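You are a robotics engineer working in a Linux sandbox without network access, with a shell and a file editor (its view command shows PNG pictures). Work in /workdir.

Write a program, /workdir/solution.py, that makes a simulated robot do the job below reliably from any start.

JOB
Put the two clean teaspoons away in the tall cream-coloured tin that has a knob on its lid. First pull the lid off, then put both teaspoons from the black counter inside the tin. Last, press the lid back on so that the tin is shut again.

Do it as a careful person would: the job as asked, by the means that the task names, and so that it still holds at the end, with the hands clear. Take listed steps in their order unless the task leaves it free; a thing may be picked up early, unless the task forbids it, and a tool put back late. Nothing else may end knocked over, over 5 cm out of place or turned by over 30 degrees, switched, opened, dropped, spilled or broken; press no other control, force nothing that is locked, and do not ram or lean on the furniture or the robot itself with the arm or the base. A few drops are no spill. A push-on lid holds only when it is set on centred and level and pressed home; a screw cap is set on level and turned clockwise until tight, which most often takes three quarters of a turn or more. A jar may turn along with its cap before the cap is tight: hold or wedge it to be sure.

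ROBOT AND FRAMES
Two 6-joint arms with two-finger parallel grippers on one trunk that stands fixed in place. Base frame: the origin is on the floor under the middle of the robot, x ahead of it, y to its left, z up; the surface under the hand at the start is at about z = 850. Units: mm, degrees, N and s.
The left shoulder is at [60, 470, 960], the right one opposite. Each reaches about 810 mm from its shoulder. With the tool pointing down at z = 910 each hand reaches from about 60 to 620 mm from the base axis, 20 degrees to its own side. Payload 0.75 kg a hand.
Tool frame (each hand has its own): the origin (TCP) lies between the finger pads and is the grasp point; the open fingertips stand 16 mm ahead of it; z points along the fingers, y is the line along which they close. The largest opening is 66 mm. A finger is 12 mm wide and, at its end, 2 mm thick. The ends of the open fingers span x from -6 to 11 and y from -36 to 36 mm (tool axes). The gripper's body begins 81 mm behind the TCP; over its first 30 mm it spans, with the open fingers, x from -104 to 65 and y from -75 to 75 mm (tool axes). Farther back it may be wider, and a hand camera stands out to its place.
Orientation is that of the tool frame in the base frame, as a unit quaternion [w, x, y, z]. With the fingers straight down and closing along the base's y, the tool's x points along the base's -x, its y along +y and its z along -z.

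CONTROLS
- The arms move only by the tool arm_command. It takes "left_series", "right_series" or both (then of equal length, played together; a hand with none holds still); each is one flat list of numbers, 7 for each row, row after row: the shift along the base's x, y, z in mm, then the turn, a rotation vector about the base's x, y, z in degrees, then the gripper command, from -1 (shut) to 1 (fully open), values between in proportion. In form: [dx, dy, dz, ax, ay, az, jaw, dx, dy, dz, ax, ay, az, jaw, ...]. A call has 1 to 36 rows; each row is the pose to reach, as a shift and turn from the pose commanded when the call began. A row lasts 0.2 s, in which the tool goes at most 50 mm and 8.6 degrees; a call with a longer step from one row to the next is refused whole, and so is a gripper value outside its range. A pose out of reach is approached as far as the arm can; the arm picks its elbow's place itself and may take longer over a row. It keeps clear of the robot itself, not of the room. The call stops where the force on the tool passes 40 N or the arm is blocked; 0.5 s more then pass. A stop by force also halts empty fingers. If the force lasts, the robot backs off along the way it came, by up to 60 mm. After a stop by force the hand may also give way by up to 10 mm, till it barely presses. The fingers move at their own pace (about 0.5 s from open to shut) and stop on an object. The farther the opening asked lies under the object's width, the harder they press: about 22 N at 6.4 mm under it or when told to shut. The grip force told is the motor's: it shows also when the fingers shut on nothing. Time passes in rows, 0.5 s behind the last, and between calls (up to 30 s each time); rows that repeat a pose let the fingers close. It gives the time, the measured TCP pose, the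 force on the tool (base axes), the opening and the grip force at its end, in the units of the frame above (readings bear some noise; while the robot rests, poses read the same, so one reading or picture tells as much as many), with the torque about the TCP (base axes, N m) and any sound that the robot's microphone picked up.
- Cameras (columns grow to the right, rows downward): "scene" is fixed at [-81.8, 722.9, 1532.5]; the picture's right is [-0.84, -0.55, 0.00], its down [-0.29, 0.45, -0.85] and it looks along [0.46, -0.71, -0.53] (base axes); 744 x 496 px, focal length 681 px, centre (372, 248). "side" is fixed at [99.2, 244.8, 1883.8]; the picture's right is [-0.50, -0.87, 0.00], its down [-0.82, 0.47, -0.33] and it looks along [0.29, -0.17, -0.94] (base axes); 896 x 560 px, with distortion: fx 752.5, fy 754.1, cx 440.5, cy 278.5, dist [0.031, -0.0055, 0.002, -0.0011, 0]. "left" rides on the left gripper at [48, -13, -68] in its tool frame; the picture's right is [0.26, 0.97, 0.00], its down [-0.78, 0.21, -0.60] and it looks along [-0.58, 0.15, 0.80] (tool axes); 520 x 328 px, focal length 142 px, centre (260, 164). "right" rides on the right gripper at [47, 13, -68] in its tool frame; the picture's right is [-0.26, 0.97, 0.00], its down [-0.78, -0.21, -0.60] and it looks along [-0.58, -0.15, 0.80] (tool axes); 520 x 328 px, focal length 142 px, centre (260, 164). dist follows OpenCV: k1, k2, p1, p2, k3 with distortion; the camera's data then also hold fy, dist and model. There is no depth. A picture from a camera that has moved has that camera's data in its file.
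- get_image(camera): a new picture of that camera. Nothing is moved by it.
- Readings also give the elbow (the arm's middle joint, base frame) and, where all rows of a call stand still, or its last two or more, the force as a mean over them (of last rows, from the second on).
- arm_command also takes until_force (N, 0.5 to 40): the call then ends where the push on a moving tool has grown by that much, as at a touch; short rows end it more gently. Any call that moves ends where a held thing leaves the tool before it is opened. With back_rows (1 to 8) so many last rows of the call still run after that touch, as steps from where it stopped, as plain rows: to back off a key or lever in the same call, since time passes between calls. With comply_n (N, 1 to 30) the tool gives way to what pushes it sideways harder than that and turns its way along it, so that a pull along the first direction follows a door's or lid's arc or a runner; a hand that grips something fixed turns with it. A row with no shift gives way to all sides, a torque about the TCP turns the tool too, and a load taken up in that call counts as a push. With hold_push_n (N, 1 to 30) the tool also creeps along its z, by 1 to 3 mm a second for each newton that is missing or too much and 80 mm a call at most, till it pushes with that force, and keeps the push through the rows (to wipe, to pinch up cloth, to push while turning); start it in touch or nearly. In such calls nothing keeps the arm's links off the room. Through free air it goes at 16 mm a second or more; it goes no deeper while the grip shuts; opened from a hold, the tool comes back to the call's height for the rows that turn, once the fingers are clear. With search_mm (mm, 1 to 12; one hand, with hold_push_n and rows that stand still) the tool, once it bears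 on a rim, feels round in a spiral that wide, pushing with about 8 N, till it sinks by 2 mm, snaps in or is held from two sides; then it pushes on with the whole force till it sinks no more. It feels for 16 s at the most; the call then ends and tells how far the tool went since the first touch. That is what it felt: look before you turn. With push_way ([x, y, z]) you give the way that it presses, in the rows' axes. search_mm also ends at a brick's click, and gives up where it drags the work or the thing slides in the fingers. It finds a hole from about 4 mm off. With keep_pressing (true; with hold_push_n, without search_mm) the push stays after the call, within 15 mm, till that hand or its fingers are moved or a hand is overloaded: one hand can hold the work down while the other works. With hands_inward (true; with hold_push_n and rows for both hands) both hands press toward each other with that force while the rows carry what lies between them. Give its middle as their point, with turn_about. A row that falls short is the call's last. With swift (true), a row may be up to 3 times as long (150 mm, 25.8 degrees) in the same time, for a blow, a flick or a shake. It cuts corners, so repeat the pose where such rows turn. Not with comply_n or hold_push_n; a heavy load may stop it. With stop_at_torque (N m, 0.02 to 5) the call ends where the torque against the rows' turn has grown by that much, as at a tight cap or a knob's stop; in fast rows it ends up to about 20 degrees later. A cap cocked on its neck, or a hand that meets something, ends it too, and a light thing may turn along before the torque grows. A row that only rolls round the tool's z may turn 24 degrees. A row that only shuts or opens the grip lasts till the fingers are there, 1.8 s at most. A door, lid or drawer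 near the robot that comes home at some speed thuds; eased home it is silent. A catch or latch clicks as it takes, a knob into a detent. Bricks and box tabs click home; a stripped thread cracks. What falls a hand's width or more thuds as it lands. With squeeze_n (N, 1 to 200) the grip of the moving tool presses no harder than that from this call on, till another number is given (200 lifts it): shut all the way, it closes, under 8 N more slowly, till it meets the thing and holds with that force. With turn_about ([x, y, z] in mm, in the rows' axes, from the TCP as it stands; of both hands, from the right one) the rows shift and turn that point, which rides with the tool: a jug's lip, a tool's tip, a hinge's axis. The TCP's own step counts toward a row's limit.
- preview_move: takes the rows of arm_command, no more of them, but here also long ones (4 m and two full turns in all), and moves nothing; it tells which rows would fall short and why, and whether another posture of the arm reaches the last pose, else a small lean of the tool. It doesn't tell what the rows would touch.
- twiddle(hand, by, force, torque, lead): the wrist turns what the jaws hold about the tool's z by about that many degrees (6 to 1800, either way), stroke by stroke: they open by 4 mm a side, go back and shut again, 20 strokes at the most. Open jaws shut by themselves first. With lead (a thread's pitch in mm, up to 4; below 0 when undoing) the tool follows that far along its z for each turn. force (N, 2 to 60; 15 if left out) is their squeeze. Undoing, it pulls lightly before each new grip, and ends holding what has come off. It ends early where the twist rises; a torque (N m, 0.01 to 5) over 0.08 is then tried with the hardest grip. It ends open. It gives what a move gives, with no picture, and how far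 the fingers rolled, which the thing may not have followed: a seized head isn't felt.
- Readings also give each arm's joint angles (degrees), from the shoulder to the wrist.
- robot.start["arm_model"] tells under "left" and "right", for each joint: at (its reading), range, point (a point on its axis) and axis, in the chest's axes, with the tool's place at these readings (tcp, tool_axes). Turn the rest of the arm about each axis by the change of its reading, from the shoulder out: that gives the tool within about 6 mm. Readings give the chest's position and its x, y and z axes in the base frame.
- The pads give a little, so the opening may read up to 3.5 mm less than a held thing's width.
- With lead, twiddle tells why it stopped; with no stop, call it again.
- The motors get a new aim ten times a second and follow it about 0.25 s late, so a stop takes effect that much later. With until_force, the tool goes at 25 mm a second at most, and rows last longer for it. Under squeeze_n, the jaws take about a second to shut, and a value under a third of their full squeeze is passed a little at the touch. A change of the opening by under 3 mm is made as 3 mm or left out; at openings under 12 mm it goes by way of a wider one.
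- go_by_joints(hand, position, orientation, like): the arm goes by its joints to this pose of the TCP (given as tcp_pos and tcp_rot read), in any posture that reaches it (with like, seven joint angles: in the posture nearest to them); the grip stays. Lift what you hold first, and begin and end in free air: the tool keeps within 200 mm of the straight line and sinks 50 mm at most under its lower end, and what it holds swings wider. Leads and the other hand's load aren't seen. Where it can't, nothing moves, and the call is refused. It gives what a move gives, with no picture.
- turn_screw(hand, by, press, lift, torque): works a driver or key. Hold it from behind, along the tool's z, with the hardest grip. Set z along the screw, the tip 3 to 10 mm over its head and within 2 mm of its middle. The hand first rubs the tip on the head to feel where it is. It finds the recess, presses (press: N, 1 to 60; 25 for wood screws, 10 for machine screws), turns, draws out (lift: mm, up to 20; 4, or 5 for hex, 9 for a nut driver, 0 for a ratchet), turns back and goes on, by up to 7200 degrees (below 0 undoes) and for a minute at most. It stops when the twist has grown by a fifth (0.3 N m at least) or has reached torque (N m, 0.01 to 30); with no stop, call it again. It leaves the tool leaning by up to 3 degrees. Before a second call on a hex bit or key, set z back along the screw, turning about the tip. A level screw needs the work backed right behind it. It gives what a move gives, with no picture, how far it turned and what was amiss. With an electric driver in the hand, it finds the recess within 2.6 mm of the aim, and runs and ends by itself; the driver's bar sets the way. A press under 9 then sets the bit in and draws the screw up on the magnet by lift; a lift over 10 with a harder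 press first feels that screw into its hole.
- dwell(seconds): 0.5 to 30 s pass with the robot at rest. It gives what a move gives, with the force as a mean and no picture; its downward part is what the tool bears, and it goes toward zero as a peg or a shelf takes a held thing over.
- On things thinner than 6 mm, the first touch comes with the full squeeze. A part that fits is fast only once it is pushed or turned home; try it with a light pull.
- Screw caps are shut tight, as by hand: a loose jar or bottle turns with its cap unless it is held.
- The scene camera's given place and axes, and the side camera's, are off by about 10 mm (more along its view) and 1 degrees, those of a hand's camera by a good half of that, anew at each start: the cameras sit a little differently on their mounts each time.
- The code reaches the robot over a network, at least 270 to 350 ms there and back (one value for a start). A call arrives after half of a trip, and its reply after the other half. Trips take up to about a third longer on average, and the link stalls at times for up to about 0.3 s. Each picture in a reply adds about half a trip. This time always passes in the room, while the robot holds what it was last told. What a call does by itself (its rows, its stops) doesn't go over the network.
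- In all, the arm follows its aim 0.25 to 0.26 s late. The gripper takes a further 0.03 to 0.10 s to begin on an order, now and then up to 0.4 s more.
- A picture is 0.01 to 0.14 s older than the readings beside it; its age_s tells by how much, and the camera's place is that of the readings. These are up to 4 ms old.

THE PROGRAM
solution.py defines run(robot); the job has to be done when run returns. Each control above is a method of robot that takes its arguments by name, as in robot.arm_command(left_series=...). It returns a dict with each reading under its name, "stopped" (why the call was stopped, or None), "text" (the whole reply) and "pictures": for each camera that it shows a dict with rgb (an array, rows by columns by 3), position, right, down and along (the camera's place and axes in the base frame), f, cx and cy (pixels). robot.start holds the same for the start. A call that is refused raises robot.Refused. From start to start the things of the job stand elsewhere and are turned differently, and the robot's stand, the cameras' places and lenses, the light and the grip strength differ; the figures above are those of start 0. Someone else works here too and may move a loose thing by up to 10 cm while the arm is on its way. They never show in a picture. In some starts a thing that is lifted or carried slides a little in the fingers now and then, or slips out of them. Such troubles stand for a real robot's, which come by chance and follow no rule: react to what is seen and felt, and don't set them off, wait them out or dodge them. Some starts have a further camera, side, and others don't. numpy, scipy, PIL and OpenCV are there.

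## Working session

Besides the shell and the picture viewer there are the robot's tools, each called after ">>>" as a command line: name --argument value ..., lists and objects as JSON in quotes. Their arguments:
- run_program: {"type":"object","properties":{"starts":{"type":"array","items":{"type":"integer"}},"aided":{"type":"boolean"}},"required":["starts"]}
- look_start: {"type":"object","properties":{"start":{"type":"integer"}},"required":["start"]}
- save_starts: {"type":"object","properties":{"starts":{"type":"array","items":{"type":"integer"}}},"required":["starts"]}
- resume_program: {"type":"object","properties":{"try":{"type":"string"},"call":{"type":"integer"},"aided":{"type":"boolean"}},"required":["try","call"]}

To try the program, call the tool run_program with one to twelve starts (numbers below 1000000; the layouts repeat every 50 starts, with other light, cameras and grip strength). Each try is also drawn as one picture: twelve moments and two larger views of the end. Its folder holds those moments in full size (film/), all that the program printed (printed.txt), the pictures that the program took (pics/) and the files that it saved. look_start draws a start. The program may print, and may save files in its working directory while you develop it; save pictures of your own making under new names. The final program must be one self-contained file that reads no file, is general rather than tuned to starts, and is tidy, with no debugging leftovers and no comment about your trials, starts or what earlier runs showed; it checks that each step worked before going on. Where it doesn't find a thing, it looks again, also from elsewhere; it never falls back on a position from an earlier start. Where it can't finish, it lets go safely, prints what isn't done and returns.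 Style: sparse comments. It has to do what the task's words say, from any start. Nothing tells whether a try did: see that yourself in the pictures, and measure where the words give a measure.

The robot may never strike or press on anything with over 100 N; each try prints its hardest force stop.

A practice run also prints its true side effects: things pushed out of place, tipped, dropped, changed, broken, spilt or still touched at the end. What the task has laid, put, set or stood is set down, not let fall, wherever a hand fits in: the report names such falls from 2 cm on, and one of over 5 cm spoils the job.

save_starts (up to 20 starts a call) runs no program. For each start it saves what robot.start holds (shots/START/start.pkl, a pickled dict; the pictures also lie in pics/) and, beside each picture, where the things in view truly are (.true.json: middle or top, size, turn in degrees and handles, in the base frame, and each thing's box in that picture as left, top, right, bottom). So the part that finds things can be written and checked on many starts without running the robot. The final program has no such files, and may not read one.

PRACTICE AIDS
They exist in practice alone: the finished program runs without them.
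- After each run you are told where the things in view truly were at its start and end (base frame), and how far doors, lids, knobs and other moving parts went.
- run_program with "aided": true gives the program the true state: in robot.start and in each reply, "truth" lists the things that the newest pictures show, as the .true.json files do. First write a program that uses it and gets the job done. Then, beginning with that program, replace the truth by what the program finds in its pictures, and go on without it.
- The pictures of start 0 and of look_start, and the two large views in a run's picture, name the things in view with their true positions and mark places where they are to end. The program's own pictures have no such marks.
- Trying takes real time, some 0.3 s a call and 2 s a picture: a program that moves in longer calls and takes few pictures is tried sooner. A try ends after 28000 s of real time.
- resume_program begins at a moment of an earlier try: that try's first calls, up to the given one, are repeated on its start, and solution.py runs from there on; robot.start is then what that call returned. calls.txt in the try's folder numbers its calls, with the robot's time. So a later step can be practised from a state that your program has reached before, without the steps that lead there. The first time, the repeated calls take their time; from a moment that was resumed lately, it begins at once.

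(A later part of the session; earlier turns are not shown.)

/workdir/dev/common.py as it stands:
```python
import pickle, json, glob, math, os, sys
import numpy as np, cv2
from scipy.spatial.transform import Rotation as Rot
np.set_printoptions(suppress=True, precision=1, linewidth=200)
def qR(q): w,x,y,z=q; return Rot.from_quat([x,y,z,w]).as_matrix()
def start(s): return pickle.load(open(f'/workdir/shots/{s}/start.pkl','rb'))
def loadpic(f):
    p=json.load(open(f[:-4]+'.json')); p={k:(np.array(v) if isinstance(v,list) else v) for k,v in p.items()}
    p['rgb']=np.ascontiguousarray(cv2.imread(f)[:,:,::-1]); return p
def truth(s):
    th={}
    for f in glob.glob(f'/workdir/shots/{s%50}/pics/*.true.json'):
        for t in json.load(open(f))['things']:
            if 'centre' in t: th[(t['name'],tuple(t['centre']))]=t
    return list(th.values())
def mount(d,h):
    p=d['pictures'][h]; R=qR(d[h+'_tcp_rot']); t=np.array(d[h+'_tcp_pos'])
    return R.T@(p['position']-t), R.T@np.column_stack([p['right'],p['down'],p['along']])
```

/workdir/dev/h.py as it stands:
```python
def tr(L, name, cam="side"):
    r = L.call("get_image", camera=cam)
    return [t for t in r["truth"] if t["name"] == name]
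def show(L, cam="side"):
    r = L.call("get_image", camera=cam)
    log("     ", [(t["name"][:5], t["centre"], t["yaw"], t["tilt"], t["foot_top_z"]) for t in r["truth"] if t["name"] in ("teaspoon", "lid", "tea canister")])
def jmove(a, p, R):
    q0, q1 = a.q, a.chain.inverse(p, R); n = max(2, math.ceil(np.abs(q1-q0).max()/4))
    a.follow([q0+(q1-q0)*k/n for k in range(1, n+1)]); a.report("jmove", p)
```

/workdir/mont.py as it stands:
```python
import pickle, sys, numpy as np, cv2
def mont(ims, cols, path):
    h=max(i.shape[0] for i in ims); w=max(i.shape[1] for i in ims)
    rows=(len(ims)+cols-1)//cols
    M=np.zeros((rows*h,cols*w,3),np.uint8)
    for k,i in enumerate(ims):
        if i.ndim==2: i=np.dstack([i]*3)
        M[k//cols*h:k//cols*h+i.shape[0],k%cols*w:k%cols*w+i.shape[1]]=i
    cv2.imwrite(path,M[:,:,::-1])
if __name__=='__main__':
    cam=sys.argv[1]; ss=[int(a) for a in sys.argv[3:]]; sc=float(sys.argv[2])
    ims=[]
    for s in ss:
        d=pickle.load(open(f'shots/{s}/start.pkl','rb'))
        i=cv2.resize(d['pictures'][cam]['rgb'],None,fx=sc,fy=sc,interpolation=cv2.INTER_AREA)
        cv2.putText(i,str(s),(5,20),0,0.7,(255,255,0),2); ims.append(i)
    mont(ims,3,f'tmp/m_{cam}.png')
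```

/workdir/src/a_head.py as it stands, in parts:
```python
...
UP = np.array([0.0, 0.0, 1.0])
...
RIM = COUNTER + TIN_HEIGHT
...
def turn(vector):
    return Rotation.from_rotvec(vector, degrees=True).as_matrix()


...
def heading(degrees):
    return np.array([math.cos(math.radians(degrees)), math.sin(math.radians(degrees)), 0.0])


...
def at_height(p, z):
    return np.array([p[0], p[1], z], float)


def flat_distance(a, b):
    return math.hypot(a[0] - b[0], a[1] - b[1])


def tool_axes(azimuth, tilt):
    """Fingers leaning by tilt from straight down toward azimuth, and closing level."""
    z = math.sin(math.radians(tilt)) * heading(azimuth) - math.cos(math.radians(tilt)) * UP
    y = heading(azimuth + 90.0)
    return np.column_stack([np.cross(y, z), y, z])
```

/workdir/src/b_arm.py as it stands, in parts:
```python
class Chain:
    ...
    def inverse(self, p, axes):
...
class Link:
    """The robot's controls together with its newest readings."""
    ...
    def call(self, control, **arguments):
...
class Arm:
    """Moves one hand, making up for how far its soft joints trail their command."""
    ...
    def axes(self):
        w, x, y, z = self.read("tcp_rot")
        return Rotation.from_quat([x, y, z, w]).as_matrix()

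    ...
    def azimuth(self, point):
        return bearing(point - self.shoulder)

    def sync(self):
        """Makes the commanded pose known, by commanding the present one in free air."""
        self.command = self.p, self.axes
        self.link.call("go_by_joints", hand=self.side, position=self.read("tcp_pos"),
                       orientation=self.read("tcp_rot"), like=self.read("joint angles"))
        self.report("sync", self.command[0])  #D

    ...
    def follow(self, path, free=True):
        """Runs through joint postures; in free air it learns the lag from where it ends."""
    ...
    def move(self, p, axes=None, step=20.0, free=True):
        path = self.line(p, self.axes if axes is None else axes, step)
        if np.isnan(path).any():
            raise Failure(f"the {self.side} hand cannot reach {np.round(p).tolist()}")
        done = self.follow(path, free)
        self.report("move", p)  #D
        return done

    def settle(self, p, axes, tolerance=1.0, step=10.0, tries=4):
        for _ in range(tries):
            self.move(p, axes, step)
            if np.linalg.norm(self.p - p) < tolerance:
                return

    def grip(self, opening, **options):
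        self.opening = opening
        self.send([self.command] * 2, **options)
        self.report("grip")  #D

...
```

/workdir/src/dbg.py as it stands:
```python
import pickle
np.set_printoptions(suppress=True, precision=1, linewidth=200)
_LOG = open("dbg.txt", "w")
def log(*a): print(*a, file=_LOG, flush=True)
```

```bash
cd /workdir; cat > dev/e13.py <<'EOF'
def watch(b, tin, swing, dist=230, z=1100):
    az = b.azimuth(tin)+swing; R = tool_axes(az, 30)
    return at_height(tin, z)-heading(az)*dist-R@[48, 0, -68], R
def run(robot):
    L = Link(robot); A = {s: Arm(L, s) for s in ("left", "right")}
    T = robot.start["truth"]; out = open("res.txt", "w")
    tin = np.array([t for t in T if t["name"] == "tea canister"][0]["centre"])
    for a in A.values():
        a.sync(); jmove(a, a.shoulder+[330, 0, 150], tool_axes(0, 20))
    a, b = sorted(A.values(), key=lambda a: flat_distance(a.shoulder, tin)); sg = 1 if b.side == "right" else -1
    def st():
        r = L.call("get_image", camera=b.side)["truth"]
        t = [x for x in r if x["name"] == "tea canister"][0]; l = [x for x in r if x["name"] == "lid"][0]
        return np.array(t["centre"]), np.array(l["centre"]), t["tilt"], l["tilt"]
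    jmove(b, *watch(b, tin, 25*sg)); st(); jmove(b, *watch(b, tin, -10*sg)); st()
    k = at_height(tin, 1011); az = a.azimuth(k); R = tool_axes(az, 48); g = k - R@[3, 0, 2]
    R0 = tool_axes(az, 25); jmove(a, at_height(tin, 1130)-heading(az)*200-R0@[48, 0, -68], R0); L.call("get_image", camera=a.side)
    jmove(a, g-70*R[:, 2]+10*UP, R); L.call("get_image", camera=a.side); a.move(g-35*R[:, 2], R); L.call("get_image", camera=a.side); a.settle(g, R); L.call("get_image", camera=a.side)
    a.grip(0); L.call("get_image", camera=a.side); home, R = a.p, a.axes; t0 = st(); print("home", home, t0, file=out)
    a.move(home+30*UP, R, step=6, free=False); L.call("get_image", camera=a.side); print("lifted", a.p, st(), file=out)
    u, n = heading(az), heading(az+90)
    for du, dn in ((0, 0), (2, 0), (-2, 0), (0, 2), (0, -2), (4, 0), (-4, 0), (0, 4), (0, -4), (3, 3), (0, 0)):
        t = st(); base = at_height(home+t[0]-t0[0]+du*u+dn*n, home[2])
        a.move(base+28*UP, R); a.settle(base+20*UP, R, .8, 4); t1 = st(); p1 = a.p
        a.move(base+13*UP, R, 3, free=False); p2 = a.p; a.move(base+7*UP, R, 3, free=False); t2 = st(); p3 = a.p
        f = lambda v: np.array([v@u, v@n, v[2]])
        print((du, dn), "hover err", f(p1-base-20*UP), "true", f(t1[1]-t1[0]-76*UP), t1[3], "| at13", f(p2-base-13*UP), "| at7", f(p3-base-7*UP), "true", f(t2[1]-t2[0]-76*UP), t2[2:], "tin", f(t2[0]-t[0])[:2], L.sounds[-1:], file=out, flush=True); L.sounds.clear()
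        a.move(base+28*UP, R, 6, free=False)
    for r, dz, azz in ((0, 30, 20), (0, 30, 35), (-60, 30, 35), (-60, -60, 35), (-60, -110, 35), (0, -110, 35)):
        z2 = az+azz*sg; R2 = turn(azz*sg*UP)@R; p = at_height(a.shoulder+heading(z2)*(flat_distance(a.shoulder, home)+r), home[2]+dz)
        a.move(p, R2); l = tr(L, "lid", a.side)[0]
        print("carry", a.p, a.q, "lid in tool", a.axes.T@(np.array(l["centre"])-a.p), l["tilt"], file=out, flush=True)
    print("home lid in tool", R.T@(t0[1]-home), file=out, flush=True)
EOF
cat src/a_head.py src/dbg.py src/b_arm.py dev/h.py dev/e13.py > solution.py
```

```text
(no output)
```

>>> run_program --starts '[1,12]' --aided true

```text
start 1: the program ran to its end; ended at 195 s after 153 calls; force stops 0; side effects: mortar is still touched; tea canister/cap is still touched; picture: runs/018_start1/film.png
truly, at the start (base frame, mm): tea canister middle [569.0, -12.0, 917.0], turned 75.0 degrees; teaspoon middle [410.0, 150.0, 857.0], turned -90.0 degrees; teaspoon middle [430.0, -240.0, 857.0], turned -90.0 degrees; can of tomatoes middle [330.0, -50.0, 905.0], turned -90.0 degrees; lid middle [569.0, -12.0, 993.0], turned 75.0 degrees; ramekin middle [350.0, -410.0, 873.0], turned -90.0 degrees
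truly, at the end (base frame, mm): tea canister middle [572.0, -17.0, 917.0], turned 76.0 degrees; teaspoon middle [410.0, 150.0, 857.0], turned -90.0 degrees; teaspoon middle [430.0, -240.0, 857.0], turned -90.0 degrees; lid middle [740.0, -391.0, 915.0], turned 44.0 degrees; mortar middle [602.0, -444.0, 903.0], turned -110.0 degrees; can of tomatoes middle [330.0, -50.0, 905.0], turned -90.0 degrees; pestle middle [620.0, -670.0, 869.0], turned -65.0 degrees; ramekin middle [350.0, -410.0, 873.0], turned -90.0 degrees; dial middle [790.0, -790.0, 898.0], turned to 0.0 degrees (shut 0.0, open 355.0); kitchen timer middle [790.0, -790.0, 867.0], turned -90.0 degrees; kitchen scale middle [390.0, -630.0, 859.0], turned -90.0 degrees; garlic skin middle [563.0, 456.0, 866.0], turned -90.0 degrees
truly, parts that move: kitchen scale tare button slides from 0 (shut) to 2 (open) mm: -0 at the start, -0 to -0 on the way, -0 at the end; dial turns from 0 (shut) to 355 (open) degrees: 0 at the start, 0 to 0 on the way, 0 at the end

start 12: the program crashed; ended at 9 s after 4 calls; force stops 0; side effects: none; picture: runs/018_start12/film.png
truly, at the start (base frame, mm): tea canister middle [606.0, -121.0, 917.0], turned 161.0 degrees; teaspoon middle [460.0, 200.0, 857.0], turned -90.0 degrees; teaspoon middle [480.0, -190.0, 857.0], turned -90.0 degrees; can of tomatoes middle [380.0, 0.0, 905.0], turned -90.0 degrees; lid middle [606.0, -121.0, 993.0], turned 161.0 degrees; ramekin middle [400.0, -360.0, 873.0], turned -90.0 degrees; garlic bulb middle [619.0, 519.0, 877.0], turned -90.0 degrees; garlic skin middle [608.0, 517.0, 866.0], turned -90.0 degrees; garlic skin middle [613.0, 506.0, 866.0], turned -90.0 degrees; garlic skin middle [628.0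, 507.0, 866.0], turned -90.0 degrees
truly, at the end (base frame, mm): tea canister middle [606.0, -121.0, 917.0], turned 161.0 degrees; teaspoon middle [460.0, 200.0, 857.0], turned -90.0 degrees; teaspoon middle [480.0, -190.0, 857.0], turned -90.0 degrees; ramekin middle [400.0, -360.0, 873.0], turned -90.0 degrees; kitchen scale middle [440.0, -580.0, 859.0], turned -90.0 degrees; kitchen scale tare button middle [354.0, -635.0, 869.0], slid to -0.0 (shut 0.0, open 2.0); garlic bulb middle [619.0, 519.0, 877.0], turned -90.0 degrees; garlic skin middle [608.0, 517.0, 866.0], turned -90.0 degrees; garlic skin middle [613.0, 506.0, 866.0], turned -90.0 degrees; mortar middle [648.0, -412.0, 895.0], turned -90.0 degrees; garlic skin middle [628.0, 507.0, 866.0], turned -90.0 degrees; garlic skin middle [629.0, 524.0, 866.0], turned -90.0 degrees; pestle middle [670.0, -620.0, 869.0], turned -65.0 degrees; lid middle [606.0, -121.0, 993.0], turned 161.0 degrees
truly, parts that move: kitchen scale tare button slides from 0 (shut) to 2 (open) mm: -0 at the start, -0 to -0 on the way, -0 at the end
Traceback (most recent call last):
  File "solution.py", line 266, in run
    jmove(b, *watch(b, tin, 25*sg)); st(); jmove(b, *watch(b, tin, -10*sg)); st()
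    ~~~~~^^^^^^^^^^^^^^^^^^^^^^^^^^
  File "solution.py", line 250, in jmove
    q0, q1 = a.q, a.chain.inverse(p, R); n = max(2, math.ceil(np.abs(q1-q0).max()/4))
                                                    ~~~~~~~~~^^^^^^^^^^^^^^^^^^^^^^^
ValueError: cannot convert float NaN to integer
```

```bash
cd /workdir; for f in runs/018_*/res.txt; do cat $f | sed 's/array//g; s/  */ /g'; echo; done; grep -h '!!' runs/018_*/dbg.txt
```

```text
home [ 567.3 -7.7 1019.2] (([572., -15., 918.]), ([574., -16., 994.]), 1, 1)
lifted [ 567.3 -9.3 1039.5] (([572., -17., 917.]), ([ 573., -17., 1014.]), 0, 1)
(0, 0) hover err [ 0.3 -0.3 -1.4] true [ 0.8 -2.1 19. ] 1 | at13 [-0.3 -0.4 0.3] | at7 [-0.6 -0.2 6.4] true [ 0.1 -1.4 14. ] (0, 1) tin [0. 0.] ['pop']
(2, 0) hover err [-0. -0. -0.1] true [ 2.9 -1.3 21. ] 1 | at13 [-0.5 -0.8 1. ] | at7 [ 0.2 -0.5 4.5] true [ 3. -2.7 11. ] (0, 2) tin [-0.7 0.7] []
(-2, 0) hover err [0.1 0.1 0. ] true [-2.1 -0.8 21. ] 3 | at13 [-0.9 -0.6 2.9] | at7 [ 0.2 -0.7 6.7] true [-2. -2.2 13. ] (1, 1) tin [ 0.7 -0.7] []
(0, 2) hover err [-0. -0.1 0.2] true [ 0. 0. 21.] 1 | at13 [ 1. -0.2 0.6] | at7 [ 0.2 -0.1 -3.5] true [0. 0. 4.] (0, 2) tin [0. 0.] []
(0, -2) hover err [-0.3 0.4 -1.2] true [ 0.1 -2.8 20. ] 3 | at13 [-0.5 -0.2 4.1] | at7 [ 1.7 -0.5 4.8] true [ 1.6 -4.2 12. ] (0, 2) tin [0. 0.] []
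(4, 0) hover err [1. 0.1 0.9] true [ 5. -0.4 22. ] 3 | at13 [ 0.3 -0.1 1.5] | at7 [0.7 0.5 3.1] true [ 3.6 -1.9 10. ] (0, 5) tin [0. 0.] []
(-4, 0) hover err [-0.2 -0.3 -0.9] true [-5.6 -1.7 20. ] 6 | at13 [0.4 0.6 5.1] | at7 [ 1.2 -0. 5.3] true [-2.8 -1.6 12. ] (0, 1) tin [0. 0.] []
(0, 4) hover err [0.8 0. 0.7] true [ 0.6 2.2 21. ] 0 | at13 [ 1.9 0.2 -1.6] | at7 [ 0.4 -0.6 1.3] true [-0.1 1.4 9. ] (0, 2) tin [0. 0.] []
(0, -4) hover err [-1.7 0.3 -0.5] true [-2.5 -5.8 21. ] 2 | at13 [ 0.3 -0.6 1.5] | at7 [ 1.7 -0.8 6.7] true [ 1.8 -7. 14. ] (0, 1) tin [0. 0.] []
(3, 3) hover err [-0. -0.3 0.2] true [ 2.1 0.8 21. ] 2 | at13 [0.8 0.7 0.6] | at7 [0.3 0.8 5. ] true [ 2.8 1.6 13. ] (0, 1) tin [0. 0.] []
(0, 0) hover err [-0.6 0.5 -0.3] true [-1.3 -1.5 21. ] 2 | at13 [ 1.2 -0.9 0.6] | at7 [-1.7 -0.1 7. ] true [-2. -2.2 15. ] (0, 1) tin [0. 0.] []
carry [ 698. -213.6 1049.4] [21.8 51. 33.6 0.7 46.2 -1.2] lid in tool [20.3 -8.8 17. ] 2
carry [ 742.7 -385. 1050.5] [ 6.9 51.1 33.5 0.9 46.2 -1.2] lid in tool [19.1 -7.1 16.9] 2
carry [ 683. -393.4 1055.9] [ 6.7 35. 60. 1.6 34.9 -1.9] lid in tool [20. -7.9 18. ] 1
carry [ 682.9 -391.1 971.1] [ 7.1 38.6 71.2 1.5 19.5 -2.9] lid in tool [ 21.2 -12.1 12.4] 20
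carry [ 690.2 -389.3 957.8] [ 7.2 40.2 73.6 1.8 11.4 -3.7] lid in tool [ 20.9 -13.4 7. ] 30
carry [ 745.3 -379. 935.6] [ 7.3 53.3 53.4 3.1 20.8 -1.2] lid in tool [ 20.1 -12. 6.9] 32
home lid in tool [ 19.6 -10.6 15.9]


  !! pop None
```

```bash
cd /workdir; cat > dev/e14.py <<'EOF'
def watch(b, tin, swing, dist=260, z=1090):
    az = b.azimuth(tin)+swing; R = tool_axes(az, 35)
    return at_height(tin, z)-heading(az)*dist-R@[48, 0, -68], R
def run(robot):
    L = Link(robot); A = {s: Arm(L, s) for s in ("left", "right")}
    T = robot.start["truth"]; out = open("res.txt", "w")
    tin = np.array([t for t in T if t["name"] == "tea canister"][0]["centre"])
    for a in A.values():
        a.sync(); jmove(a, a.shoulder+[330, 0, 150], tool_axes(0, 20))
    a, b = sorted(A.values(), key=lambda a: flat_distance(a.shoulder, tin)); sg = 1 if b.side == "right" else -1
    def st():
        r = L.call("get_image", camera=b.side)["truth"]
        t = [x for x in r if x["name"] == "tea canister"][0]; l = [x for x in r if x["name"] == "lid"][0]
        return np.array(t["centre"]), np.array(l["centre"]), t["tilt"], l["tilt"]
    jmove(b, *watch(b, tin, 0)); st()
    k = at_height(tin, 1011); az = a.azimuth(k); R = tool_axes(az, 52); g = k - R@[3, 0, 2]
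    R0 = tool_axes(az, 25); jmove(a, at_height(tin, 1130)-heading(az)*200-R0@[48, 0, -68], R0); L.call("get_image", camera=a.side)
    jmove(a, g-70*R[:, 2]+10*UP, R); L.call("get_image", camera=a.side); a.move(g-35*R[:, 2], R); L.call("get_image", camera=a.side); a.settle(g, R); L.call("get_image", camera=a.side)
    a.grip(0); L.call("get_image", camera=a.side); home, R = a.p, a.axes; t0 = st(); print("home", home, t0, file=out)
    a.move(home+40*UP, R, step=6, free=False); L.call("get_image", camera=a.side); print("lifted", a.p, st(), file=out)
    u, n = heading(az), heading(az+90); f = lambda v: np.array([v@u, v@n, v[2]])
    for mode, du, dn in (("n", 0, 0), ("u", 0, 0), ("n", 4, 0), ("u", 0, 4), ("n", -4, 3), ("u", 3, -4), ("n", 4, -3), ("u", -3, 4), ("n", -7, 0), ("u", 0, -7), ("n", 7, 0), ("u", 0, 7)):
        a.move(at_height(a.p, home[2]+40), R); t = st(); edge = a.axes.T@(t[1]-22*UP-a.p); C = at_height(t[0], RIM)+du*u+dn*n
        h = n if mode == "n" else -u; ax = np.cross(UP, h)
        def pose(side, z, th):
            Rr = turn(ax*th)@R; return C+side*h+z*UP-Rr@edge, Rr
        a.move(*pose(14, 26, 12)); a.move(*pose(14, 4, 12), 5); e2 = a.p-pose(14, 4, 12)[0]
        a.move(*pose(-3, 4, 12), 4, free=False); t3 = st(); e3 = a.p-pose(-3, 4, 12)[0]
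        path = [a.chain.inverse(*pose(-3-3*s, 4-11*s, 12-12*s)) for s in np.linspace(0, 1, 7)[1:]]
        a.follow(path, False); t4 = st(); e4 = a.p-pose(-6, -7, 0)[0]
        a.move(*pose(0, -8, 0), 3, free=False); t5 = st(); e5 = a.p-pose(0, -8, 0)[0]
        print(mode, (du, dn), "ez", np.array([e2[2], e3[2], e4[2], e5[2]]), *[("rel", f(x[1]-x[0]-76*UP).round().astype(int).tolist(), x[2:], "tin", f(x[0]-t[0])[:2].round().astype(int).tolist()) for x in (t3, t4, t5)], L.sounds[-1:], file=out, flush=True); L.sounds.clear()
        a.move(a.p+40*UP, R, 6, free=False)
EOF
cat src/a_head.py src/dbg.py src/b_arm.py dev/h.py dev/e14.py > solution.py
```

```text
(no output)
```

>>> run_program --starts '[1,12]' --aided true

```text
start 1: the program ran to its end; ended at 216 s after 155 calls; force stops 0; side effects: tea canister/cap is still touched; picture: runs/019_start1/film.png
truly, at the start (base frame, mm): tea canister middle [569.0, -12.0, 917.0], turned 75.0 degrees; teaspoon middle [410.0, 150.0, 857.0], turned -90.0 degrees; teaspoon middle [430.0, -240.0, 857.0], turned -90.0 degrees; can of tomatoes middle [330.0, -50.0, 905.0], turned -90.0 degrees; lid middle [569.0, -12.0, 993.0], turned 75.0 degrees; ramekin middle [350.0, -410.0, 873.0], turned -90.0 degrees
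truly, at the end (base frame, mm): tea canister middle [602.0, -34.0, 917.0], turned 69.0 degrees; teaspoon middle [410.0, 150.0, 857.0], turned -90.0 degrees; teaspoon middle [430.0, -240.0, 857.0], turned -90.0 degrees; lid middle [603.0, -33.0, 1039.0], turned 78.0 degrees; can of tomatoes middle [330.0, -50.0, 905.0], turned -90.0 degrees; garlic skin middle [563.0, 456.0, 866.0], turned -90.0 degrees; garlic bulb middle [569.0, 469.0, 877.0], turned -90.0 degrees; garlic skin middle [578.0, 457.0, 866.0], turned -90.0 degrees; garlic skin middle [558.0, 467.0, 866.0], turned -90.0 degrees; garlic skin middle [579.0, 474.0, 866.0], turned -90.0 degrees
truly, parts that move: kitchen scale tare button slides from 0 (shut) to 2 (open) mm: -0 at the start, -0 to -0 on the way, -0 at the end

start 12: the program ran to its end; ended at 217 s after 155 calls; force stops 0; side effects: tea canister/cap is still touched; picture: runs/019_start12/film.png
truly, at the start (base frame, mm): tea canister middle [606.0, -121.0, 917.0], turned 161.0 degrees; teaspoon middle [460.0, 200.0, 857.0], turned -90.0 degrees; teaspoon middle [480.0, -190.0, 857.0], turned -90.0 degrees; can of tomatoes middle [380.0, 0.0, 905.0], turned -90.0 degrees; lid middle [606.0, -121.0, 993.0], turned 161.0 degrees; ramekin middle [400.0, -360.0, 873.0], turned -90.0 degrees; garlic bulb middle [619.0, 519.0, 877.0], turned -90.0 degrees; garlic skin middle [608.0, 517.0, 866.0], turned -90.0 degrees; garlic skin middle [613.0, 506.0, 866.0], turned -90.0 degrees; garlic skin middle [628.0, 507.0, 866.0], turned -90.0 degrees
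truly, at the end (base frame, mm): tea canister middle [621.0, -142.0, 917.0], turned 163.0 degrees; teaspoon middle [460.0, 200.0, 857.0], turned -90.0 degrees; teaspoon middle [480.0, -190.0, 857.0], turned -90.0 degrees; lid middle [620.0, -136.0, 1048.0], turned 161.0 degrees; can of tomatoes middle [380.0, 0.0, 905.0], turned -90.0 degrees; mortar middle [648.0, -412.0, 895.0], turned -90.0 degrees; ramekin middle [400.0, -360.0, 873.0], turned -90.0 degrees
truly, parts that move: kitchen scale tare button slides from 0 (shut) to 2 (open) mm: -0 at the start, -0 to -0 on the way, -0 at the end
```

```bash
cd /workdir; for f in runs/019_*/res.txt; do cat $f | sed "s/array//g; s/  */ /g; s/'//g; s/, /,/g"; echo; done; grep -h '!!' runs/019_*/dbg.txt
```

```text
home [ 563.2 -7.1 1018.1] (([571.,-15.,918.]),([571.,-15.,993.]),0,0)
lifted [ 565. -7.5 1047.6] (([571.,-16.,917.]),([ 573.,-15.,1022.]),0,1)
n (0,0) ez [-1.7 -2.9 1.4 -6.1] (rel,[-1,5,10],(0,13),tin,[0,-3]) (rel,[1,-1,7],(0,1),tin,[-1,-4]) (rel,[0,0,-1],(0,0),tin,[0,-4]) [snap]
u (0,0) ez [-1.8 -5.4 -5.2 -3.9] (rel,[-4,0,11],(0,11),tin,[4,-3]) (rel,[1,0,1],(0,1),tin,[5,-3]) (rel,[-1,1,1],(0,0),tin,[1,-3]) [pop]
n (4,0) ez [-1.7 -1.9 -5.8 3.7] (rel,[1,4,11],(0,12),tin,[1,-3]) (rel,[1,-1,0],(0,1),tin,[3,-6]) (rel,[1,1,9],(1,0),tin,[5,-5]) []
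u (0,4) ez [-4.2 -0.9 -1.6 -0.1] (rel,[-4,0,15],(0,11),tin,[2,-1]) (rel,[1,1,4],(0,1),tin,[5,0]) (rel,[-3,1,4],(2,1),tin,[3,0]) []
n (-4,3) ez [-0.7 2. 3.9 -3.8] (rel,[-2,6,14],(0,12),tin,[-1,-3]) (rel,[-1,-1,4],(0,3),tin,[-2,-4]) (rel,[-1,1,1],(0,2),tin,[-2,-4]) []
u (3,-4) ez [ 1.7 0.3 -0.9 -1.5] (rel,[-6,-2,17],(0,15),tin,[9,-4]) (rel,[0,0,5],(0,3),tin,[9,-4]) (rel,[-1,0,4],(0,3),tin,[5,-5]) []
n (4,-3) ez [ 4.1 -0.9 -3.3 3.6] (rel,[1,4,12],(0,11),tin,[3,-4]) (rel,[0,-1,4],(0,1),tin,[4,-8]) (rel,[0,0,9],(0,1),tin,[4,-8]) []
u (-3,4) ez [-0.3 -1.8 -1.6 -1.6] (rel,[-5,0,15],(0,13),tin,[0,0]) (rel,[1,1,4],(0,1),tin,[1,0]) (rel,[-1,-1,4],(0,1),tin,[-2,3]) []
n (-7,0) ez [ 2.6 -0.2 5.7 4.8] (rel,[-4,8,12],(0,11),tin,[-4,-4]) (rel,[-2,2,12],(1,3),tin,[-5,-7]) (rel,[-2,3,10],(0,3),tin,[-5,-5]) []
u (0,-7) ez [1. 0.6 8. 8.4] (rel,[-8,-3,17],(0,13),tin,[6,-4]) (rel,[-1,-1,14],(0,1),tin,[7,-5]) (rel,[-7,-2,14],(0,1),tin,[7,-5]) []
n (7,0) ez [ 1.8 -0.6 -2.5 -1.6] (rel,[5,7,13],(0,14),tin,[1,-3]) (rel,[4,-1,4],(0,6),tin,[2,-5]) (rel,[2,1,4],(0,6),tin,[3,-4]) []
u (0,7) ez [-3.8 0.8 2.9 0.3] (rel,[-2,3,16],(0,6),tin,[1,1]) (rel,[4,2,9],(0,7),tin,[2,1]) (rel,[1,1,5],(0,5),tin,[-1,3]) []

home [ 606.5 -119.8 1020.5] (([ 607.,-123.,919.]),([ 608.,-125.,994.]),2,2)
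lifted [ 607.3 -120.5 1045.6] (([ 605.,-122.,917.]),([ 608.,-126.,1020.]),0,2)
n (0,0) ez [-1.1 -3.9 -3.1 -0. ] (rel,[0,4,11],(0,10),tin,[0,-2]) (rel,[0,-1,3],(0,2),tin,[-2,-5]) (rel,[2,1,5],(1,2),tin,[-1,-4]) [pop]
u (0,0) ez [ 1.5 -1.8 -2. -1.9] (rel,[-4,-1,13],(0,12),tin,[2,-1]) (rel,[1,-1,4],(0,2),tin,[5,-2]) (rel,[-1,1,2],(0,1),tin,[1,-2]) []
n (4,0) ez [ 0.7 -0.2 1.3 -0.8] (rel,[3,4,16],(0,10),tin,[1,-4]) (rel,[0,-1,8],(0,2),tin,[3,-6]) (rel,[0,0,5],(0,2),tin,[3,-4]) []
u (0,4) ez [-0.5 0.7 0.4 -1.8] (rel,[-4,0,16],(0,12),tin,[3,1]) (rel,[1,1,6],(0,2),tin,[5,3]) (rel,[-1,-1,3],(0,2),tin,[1,5]) []
n (-4,3) ez [ 2.3 -1. 7.1 0. ] (rel,[-3,7,14],(0,10),tin,[-1,-1]) (rel,[-2,-1,12],(1,2),tin,[0,-2]) (rel,[-1,0,5],(0,2),tin,[-4,0]) []
u (3,-4) ez [ 2.4 0.9 0.1 -2.5] (rel,[-5,-2,17],(0,12),tin,[7,-2]) (rel,[0,-1,8],(0,2),tin,[9,-3]) (rel,[0,0,3],(0,2),tin,[5,-3]) []
n (4,-3) ez [ 3.1 -0.2 1.3 0.3] (rel,[2,3,15],(0,10),tin,[2,-4]) (rel,[0,-1,8],(0,2),tin,[4,-6]) (rel,[1,1,6],(0,2),tin,[4,-6]) []
u (-3,4) ez [ 1.8 -0.8 -1.1 -1.9] (rel,[-5,1,16],(0,12),tin,[0,0]) (rel,[1,0,6],(0,2),tin,[1,1]) (rel,[0,0,3],(0,2),tin,[-3,3]) []
n (-7,0) ez [1.1 2.8 7.1 7.1] (rel,[-4,6,18],(0,10),tin,[-3,-4]) (rel,[-3,-1,13],(1,2),tin,[-3,-6]) (rel,[-3,2,13],(0,2),tin,[-3,-5]) []
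u (0,-7) ez [ 0.3 -3.3 -2.4 -0.4] (rel,[-7,-3,15],(0,12),tin,[4,-1]) (rel,[0,-1,5],(0,1),tin,[5,-3]) (rel,[-2,-1,5],(1,1),tin,[3,-5]) []
n (7,0) ez [-0.6 0.5 4.9 4.4] (rel,[4,7,16],(0,10),tin,[1,-2]) (rel,[4,1,12],(1,3),tin,[2,-5]) (rel,[3,1,10],(1,4),tin,[2,-4]) []
u (0,7) ez [0.4 0.1 8.2 9. ] (rel,[-5,4,18],(0,7),tin,[3,1]) (rel,[3,5,15],(0,4),tin,[4,0]) (rel,[2,6,15],(0,4),tin,[-1,2]) []

  !! pop None
  !! snap None
  !! pop None
  !! pop None
```

```bash
cd /workdir; ls runs/019_start1/pics | grep left.png | tr '\n' ' '; ls runs/019_start12/pics | grep right.png | tr '\n' ' '; python3 - <<'EOF'
import cv2,glob,sys
from mont import mont
a=sorted(glob.glob('runs/019_start1/pics/*left.png'))[1:]; b=sorted(glob.glob('runs/019_start12/pics/*right.png'))[1:]
fs=[a[0],a[1],a[2],a[3],a[5],b[0],b[1],b[3],b[5]]
mont([cv2.imread(f)[::-1,::-1,::-1] for f in fs],3,'tmp/s.png')
EOF
```

```text
000_left.png 008_left.png 025_left.png 028_left.png 031_left.png 036_left.png 038_left.png 040_left.png 044_left.png 049_left.png 051_left.png 054_left.png 057_left.png 062_left.png 065_left.png 067_left.png 071_left.png 076_left.png 078_left.png 081_left.png 085_left.png 090_left.png 092_left.png 094_left.png 098_left.png 103_left.png 105_left.png 107_left.png 111_left.png 116_left.png 118_left.png 120_left.png 124_left.png 129_left.png 131_left.png 133_left.png 137_left.png 141_left.png 144_left.png 146_left.png 149_left.png 154_left.png 156_left.png 158_left.png 162_left.png 166_left.png 168_left.png 171_left.png 174_left.png 179_left.png 181_left.png 183_left.png 000_right.png 010_right.png 012_right.png 015_right.png 021_right.png 023_right.png 027_right.png 
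```

View /workdir/tmp/s.png

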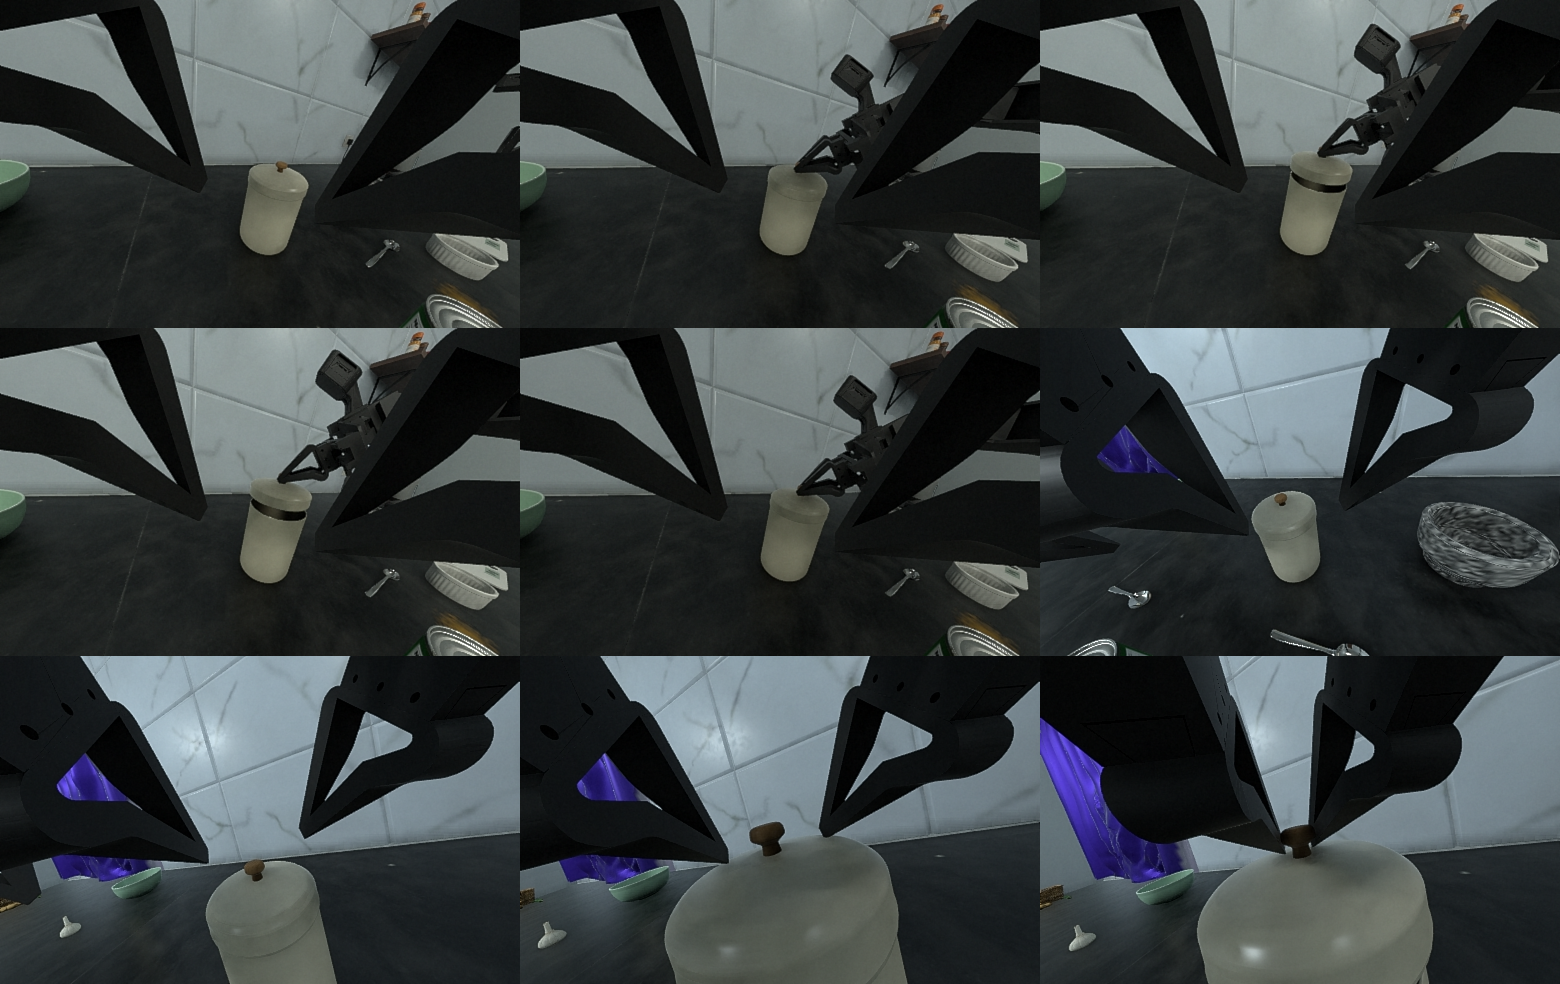

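```bash
cd /workdir; cat > tmp/col.py <<'EOF'
import sys; sys.path.insert(0,'dev')
from common import *
sys.path.insert(0,'.'); from mont import mont
rows={};ims=[]
for s in range(50):
    d=start(s)
    for cam,p in d['pictures'].items():
        T=json.load(open(f'shots/{s}/pics/000_{cam}.true.json'))['things']
        I=cv2.GaussianBlur(p['rgb'].astype(np.float32),(0,0),1)+4
        V=I.mean(2); ch=np.dstack([np.log(I[...,0]/I[...,2]),np.log(I[...,1]**2/I[...,0]/I[...,2])/2])
        # counter samples
        X,Y=np.meshgrid(np.arange(400,760,10),np.arange(-350,400,10)); P=np.stack([X.ravel(),Y.ravel(),X.ravel()*0+850],1)-p['position']
        z=P@p['along']; u=(P@p['right']/z*p['f']+p['cx']).astype(int); v=(P@p['down']/z*p['f']+p['cy']).astype(int)
        ok=(z>0)&(u>=0)&(v>=0)&(u<V.shape[1])&(v<V.shape[0]); u=u[ok];v=v[ok]
        c0=np.median(ch[v,u],0); v0=np.median(V[v,u])
        t=[t for t in T if t['name']=='tea canister']
        if not t: continue
        l,tp,r,b=t[0]['box']; sl=np.s_[int(tp+.3*(b-tp)):int(b-.3*(b-tp))+1,int(l+.3*(r-l)):int(r-.3*(r-l))+1]
        m=V[sl]>1.6*v0
        if m.sum()<30: continue
        rows.setdefault(cam if cam in('scene','side') else 'hand',[]).append([v0,*c0,np.median(V[sl][m]),np.median(V[sl][m])/v0,*(np.median(ch[sl][m],0)-c0)])
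        if s%9==0 and cam in('scene','left'):
            c=ch-c0; ims.append(cv2.resize(np.clip(np.dstack([c[...,0]*500+60,V/v0*50,-c[...,0]*500+60]),0,255).astype(np.uint8),(520,340)))
np.set_printoptions(precision=2)
for k,r in rows.items(): print(k,len(r)); print(np.percentile(r,[0,10,50,90,100],axis=0))
mont(ims[:9],3,'tmp/s.png')
EOF
python3 tmp/col.py
```

```text
Traceback (most recent call last):
  File "/workdir/tmp/col.py", line 18, in <module>
    l,tp,r,b=t[0]['box']; sl=np.s_[int(tp+.3*(b-tp)):int(b-.3*(b-tp))+1,int(l+.3*(r-l)):int(r-.3*(r-l))+1]
             ~~~~^^^^^^^
KeyError: 'box'
```

View /workdir/tmp/s.png

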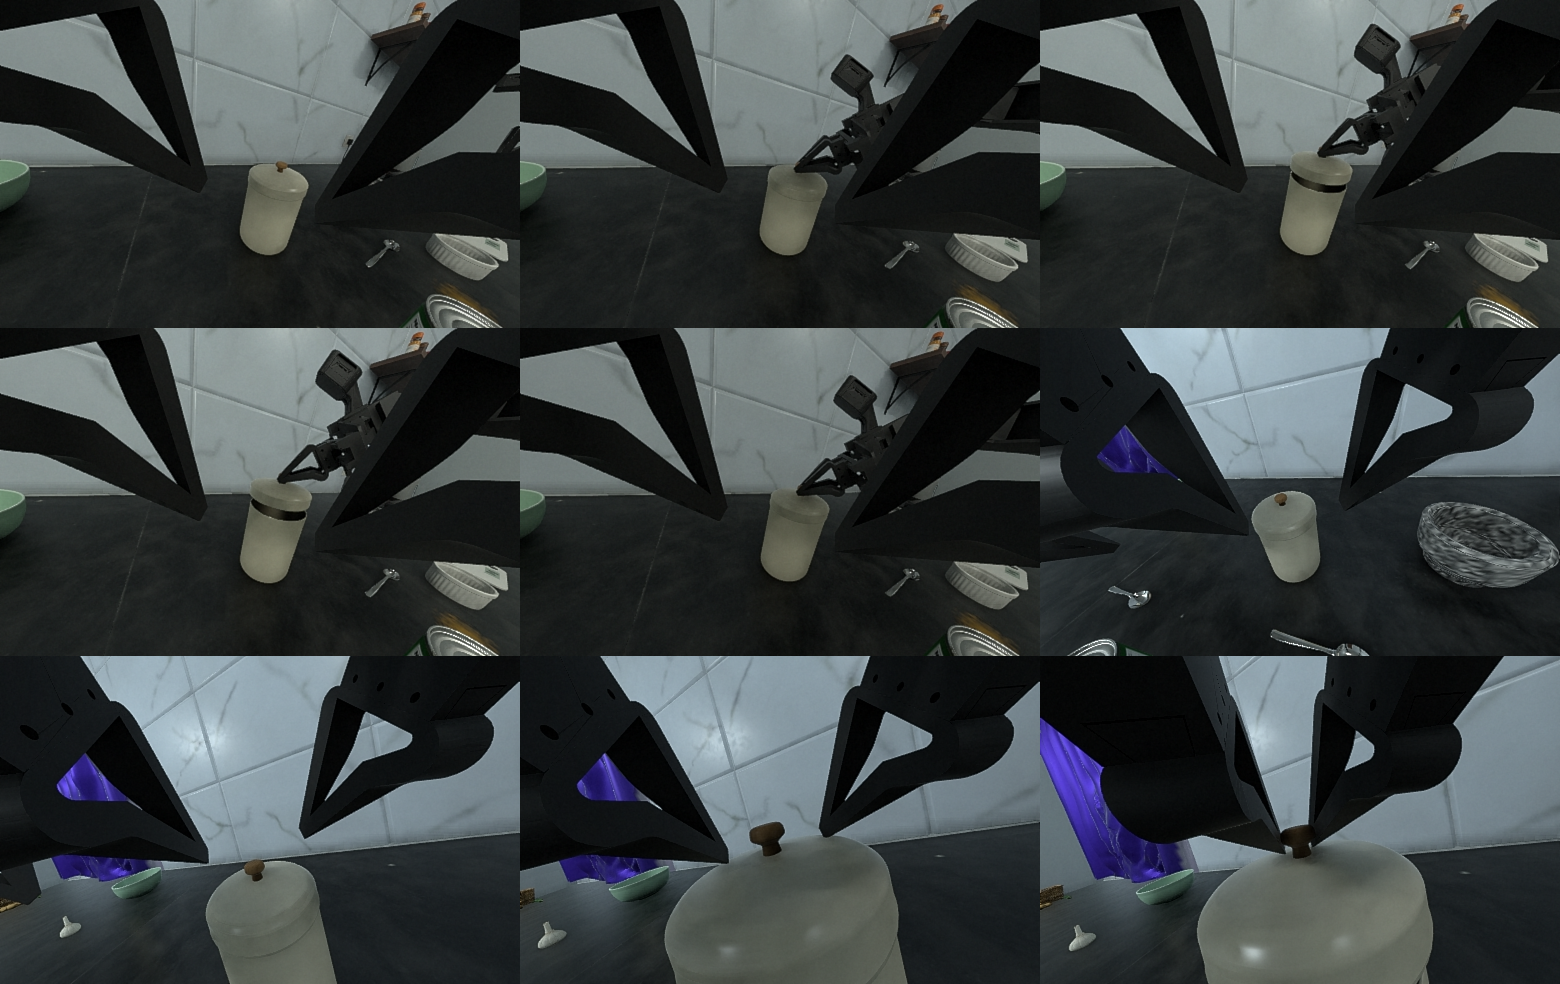

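```bash
cd /workdir; python3 -c "
import json; print([t for t in json.load(open('shots/0/pics/000_side.true.json'))['things'] if t['name']=='tea canister'])
import pickle; d=pickle.load(open('shots/0/start.pkl','rb')); print({k:(v if k!='rgb' else v.shape) for k,v in d['pictures']['side'].items()})"; K=$(python3 -c "
import json; print([k for k in [t for t in json.load(open('/workdir/shots/0/pics/000_side.true.json'))['things'] if t['name']=='tea canister'][0] if 'box' in k][0])"); sed -i "s/t\[0\]\['box'\]/t[0]['$K']/" tmp/col.py; python3 tmp/col.py
```

```text
[{'name': 'tea canister', 'centre': [448.0, -19.0, 917.0], 'size': [106.0, 106.0, 135.0], 'yaw': -178.0, 'tilt': 0, 'foot_top_z': [850.0, 985.0], 'box': [444, 203, 521, 261]}]
{'position': array([  99.2,  244.8, 1883.8]), 'right': array([-0.4979, -0.8672,  0.    ]), 'down': array([-0.818 ,  0.4696, -0.3322]), 'along': array([ 0.2881, -0.1654, -0.9432]), 'f': 752.5, 'cx': 440.5, 'cy': 278.5, 'fy': 754.1, 'dist': array([ 0.031 , -0.0055,  0.002 , -0.0011,  0.    ]), 'model': 'radial', 'age_s': 0.038, 'rgb': (560, 896, 3)}Traceback (most recent call last):
  File "/workdir/tmp/col.py", line 18, in <module>
    l,tp,r,b=t[0]['box']; sl=np.s_[int(tp+.3*(b-tp)):int(b-.3*(b-tp))+1,int(l+.3*(r-l)):int(r-.3*(r-l))+1]
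             ~~~~^^^^^^^
KeyError: 'box'
```

```bash
cd /workdir; sed -i "s/t=\[t for t in T if t\['name'\]=='tea canister'\]/t=[t for t in T if t['name']=='tea canister' and 'box' in t]/" tmp/col.py; python3 tmp/col.py; python3 - <<'EOF'
import sys; sys.path.insert(0,'dev')
from common import *
import collections
print(collections.Counter((c,p.get('model'),p['rgb'].shape,len(p.get('dist',[]))) for s in range(50) for c,p in start(s)['pictures'].items()))
print(np.percentile([[*start(s)['pictures']['scene']['position'],start(s)['pictures']['scene']['f']] for s in range(50)],[0,25,50,75,100],axis=0))
print(np.percentile([[*start(s)['pictures']['side']['position'],start(s)['pictures']['side']['f']] for s in range(50)],[0,25,50,75,100],axis=0))
EOF
```

```text
scene 50
[[ 26.43  -0.15   0.01  81.61   1.76   0.07   0.01]
 [ 38.92  -0.1    0.02 101.81   2.26   0.11   0.02]
 [ 44.24  -0.03   0.05 126.5    2.89   0.14   0.02]
 [ 51.     0.06   0.06 165.68   3.87   0.18   0.03]
 [ 64.6    0.15   0.08 195.52   4.2    0.22   0.04]]
hand 84
[[ 23.83  -0.61   0.    87.66   2.37   0.13   0.01]
 [ 37.02  -0.16   0.02 119.2    2.79   0.17   0.02]
 [ 43.83  -0.07   0.04 154.24   3.57   0.2    0.03]
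 [ 50.13   0.03   0.06 187.07   3.96   0.22   0.03]
 [ 57.37   0.16   0.12 208.41   4.44   0.28   0.04]]
side 48
[[ 27.19  -0.2    0.02 115.23   2.99   0.09   0.01]
 [ 36.09  -0.16   0.03 153.34   3.87   0.14   0.01]
 [ 41.37  -0.05   0.04 177.83   4.31   0.17   0.02]
 [ 47.72   0.06   0.07 207.78   4.71   0.22   0.02]
 [ 52.13   0.08   0.09 225.9    5.02   0.24   0.03]]
Counter({('scene', None, (496, 744, 3), 0): 50, ('right', None, (328, 520, 3), 0): 50, ('left', None, (328, 520, 3), 0): 50, ('side', 'radial', (560, 896, 3), 5): 50})
[[ -81.8 -928.7 1456.1  472.1]
 [ 575.3 -452.5 1534.   587.8]
 [ 672.   150.5 1605.8  617. ]
 [ 749.8  542.8 1690.2  678.9]
 [ 889.6 1002.8 1913.   681.4]]
[[  20.  -277.6 1752.7  486.7]
 [ 365.8 -175.5 1796.5  654.4]
 [ 525.2  -18.1 1890.4  729.5]
 [ 606.1  166.2 2090.9  752.5]
 [ 801.   359.4 2224.3  752.5]]
```

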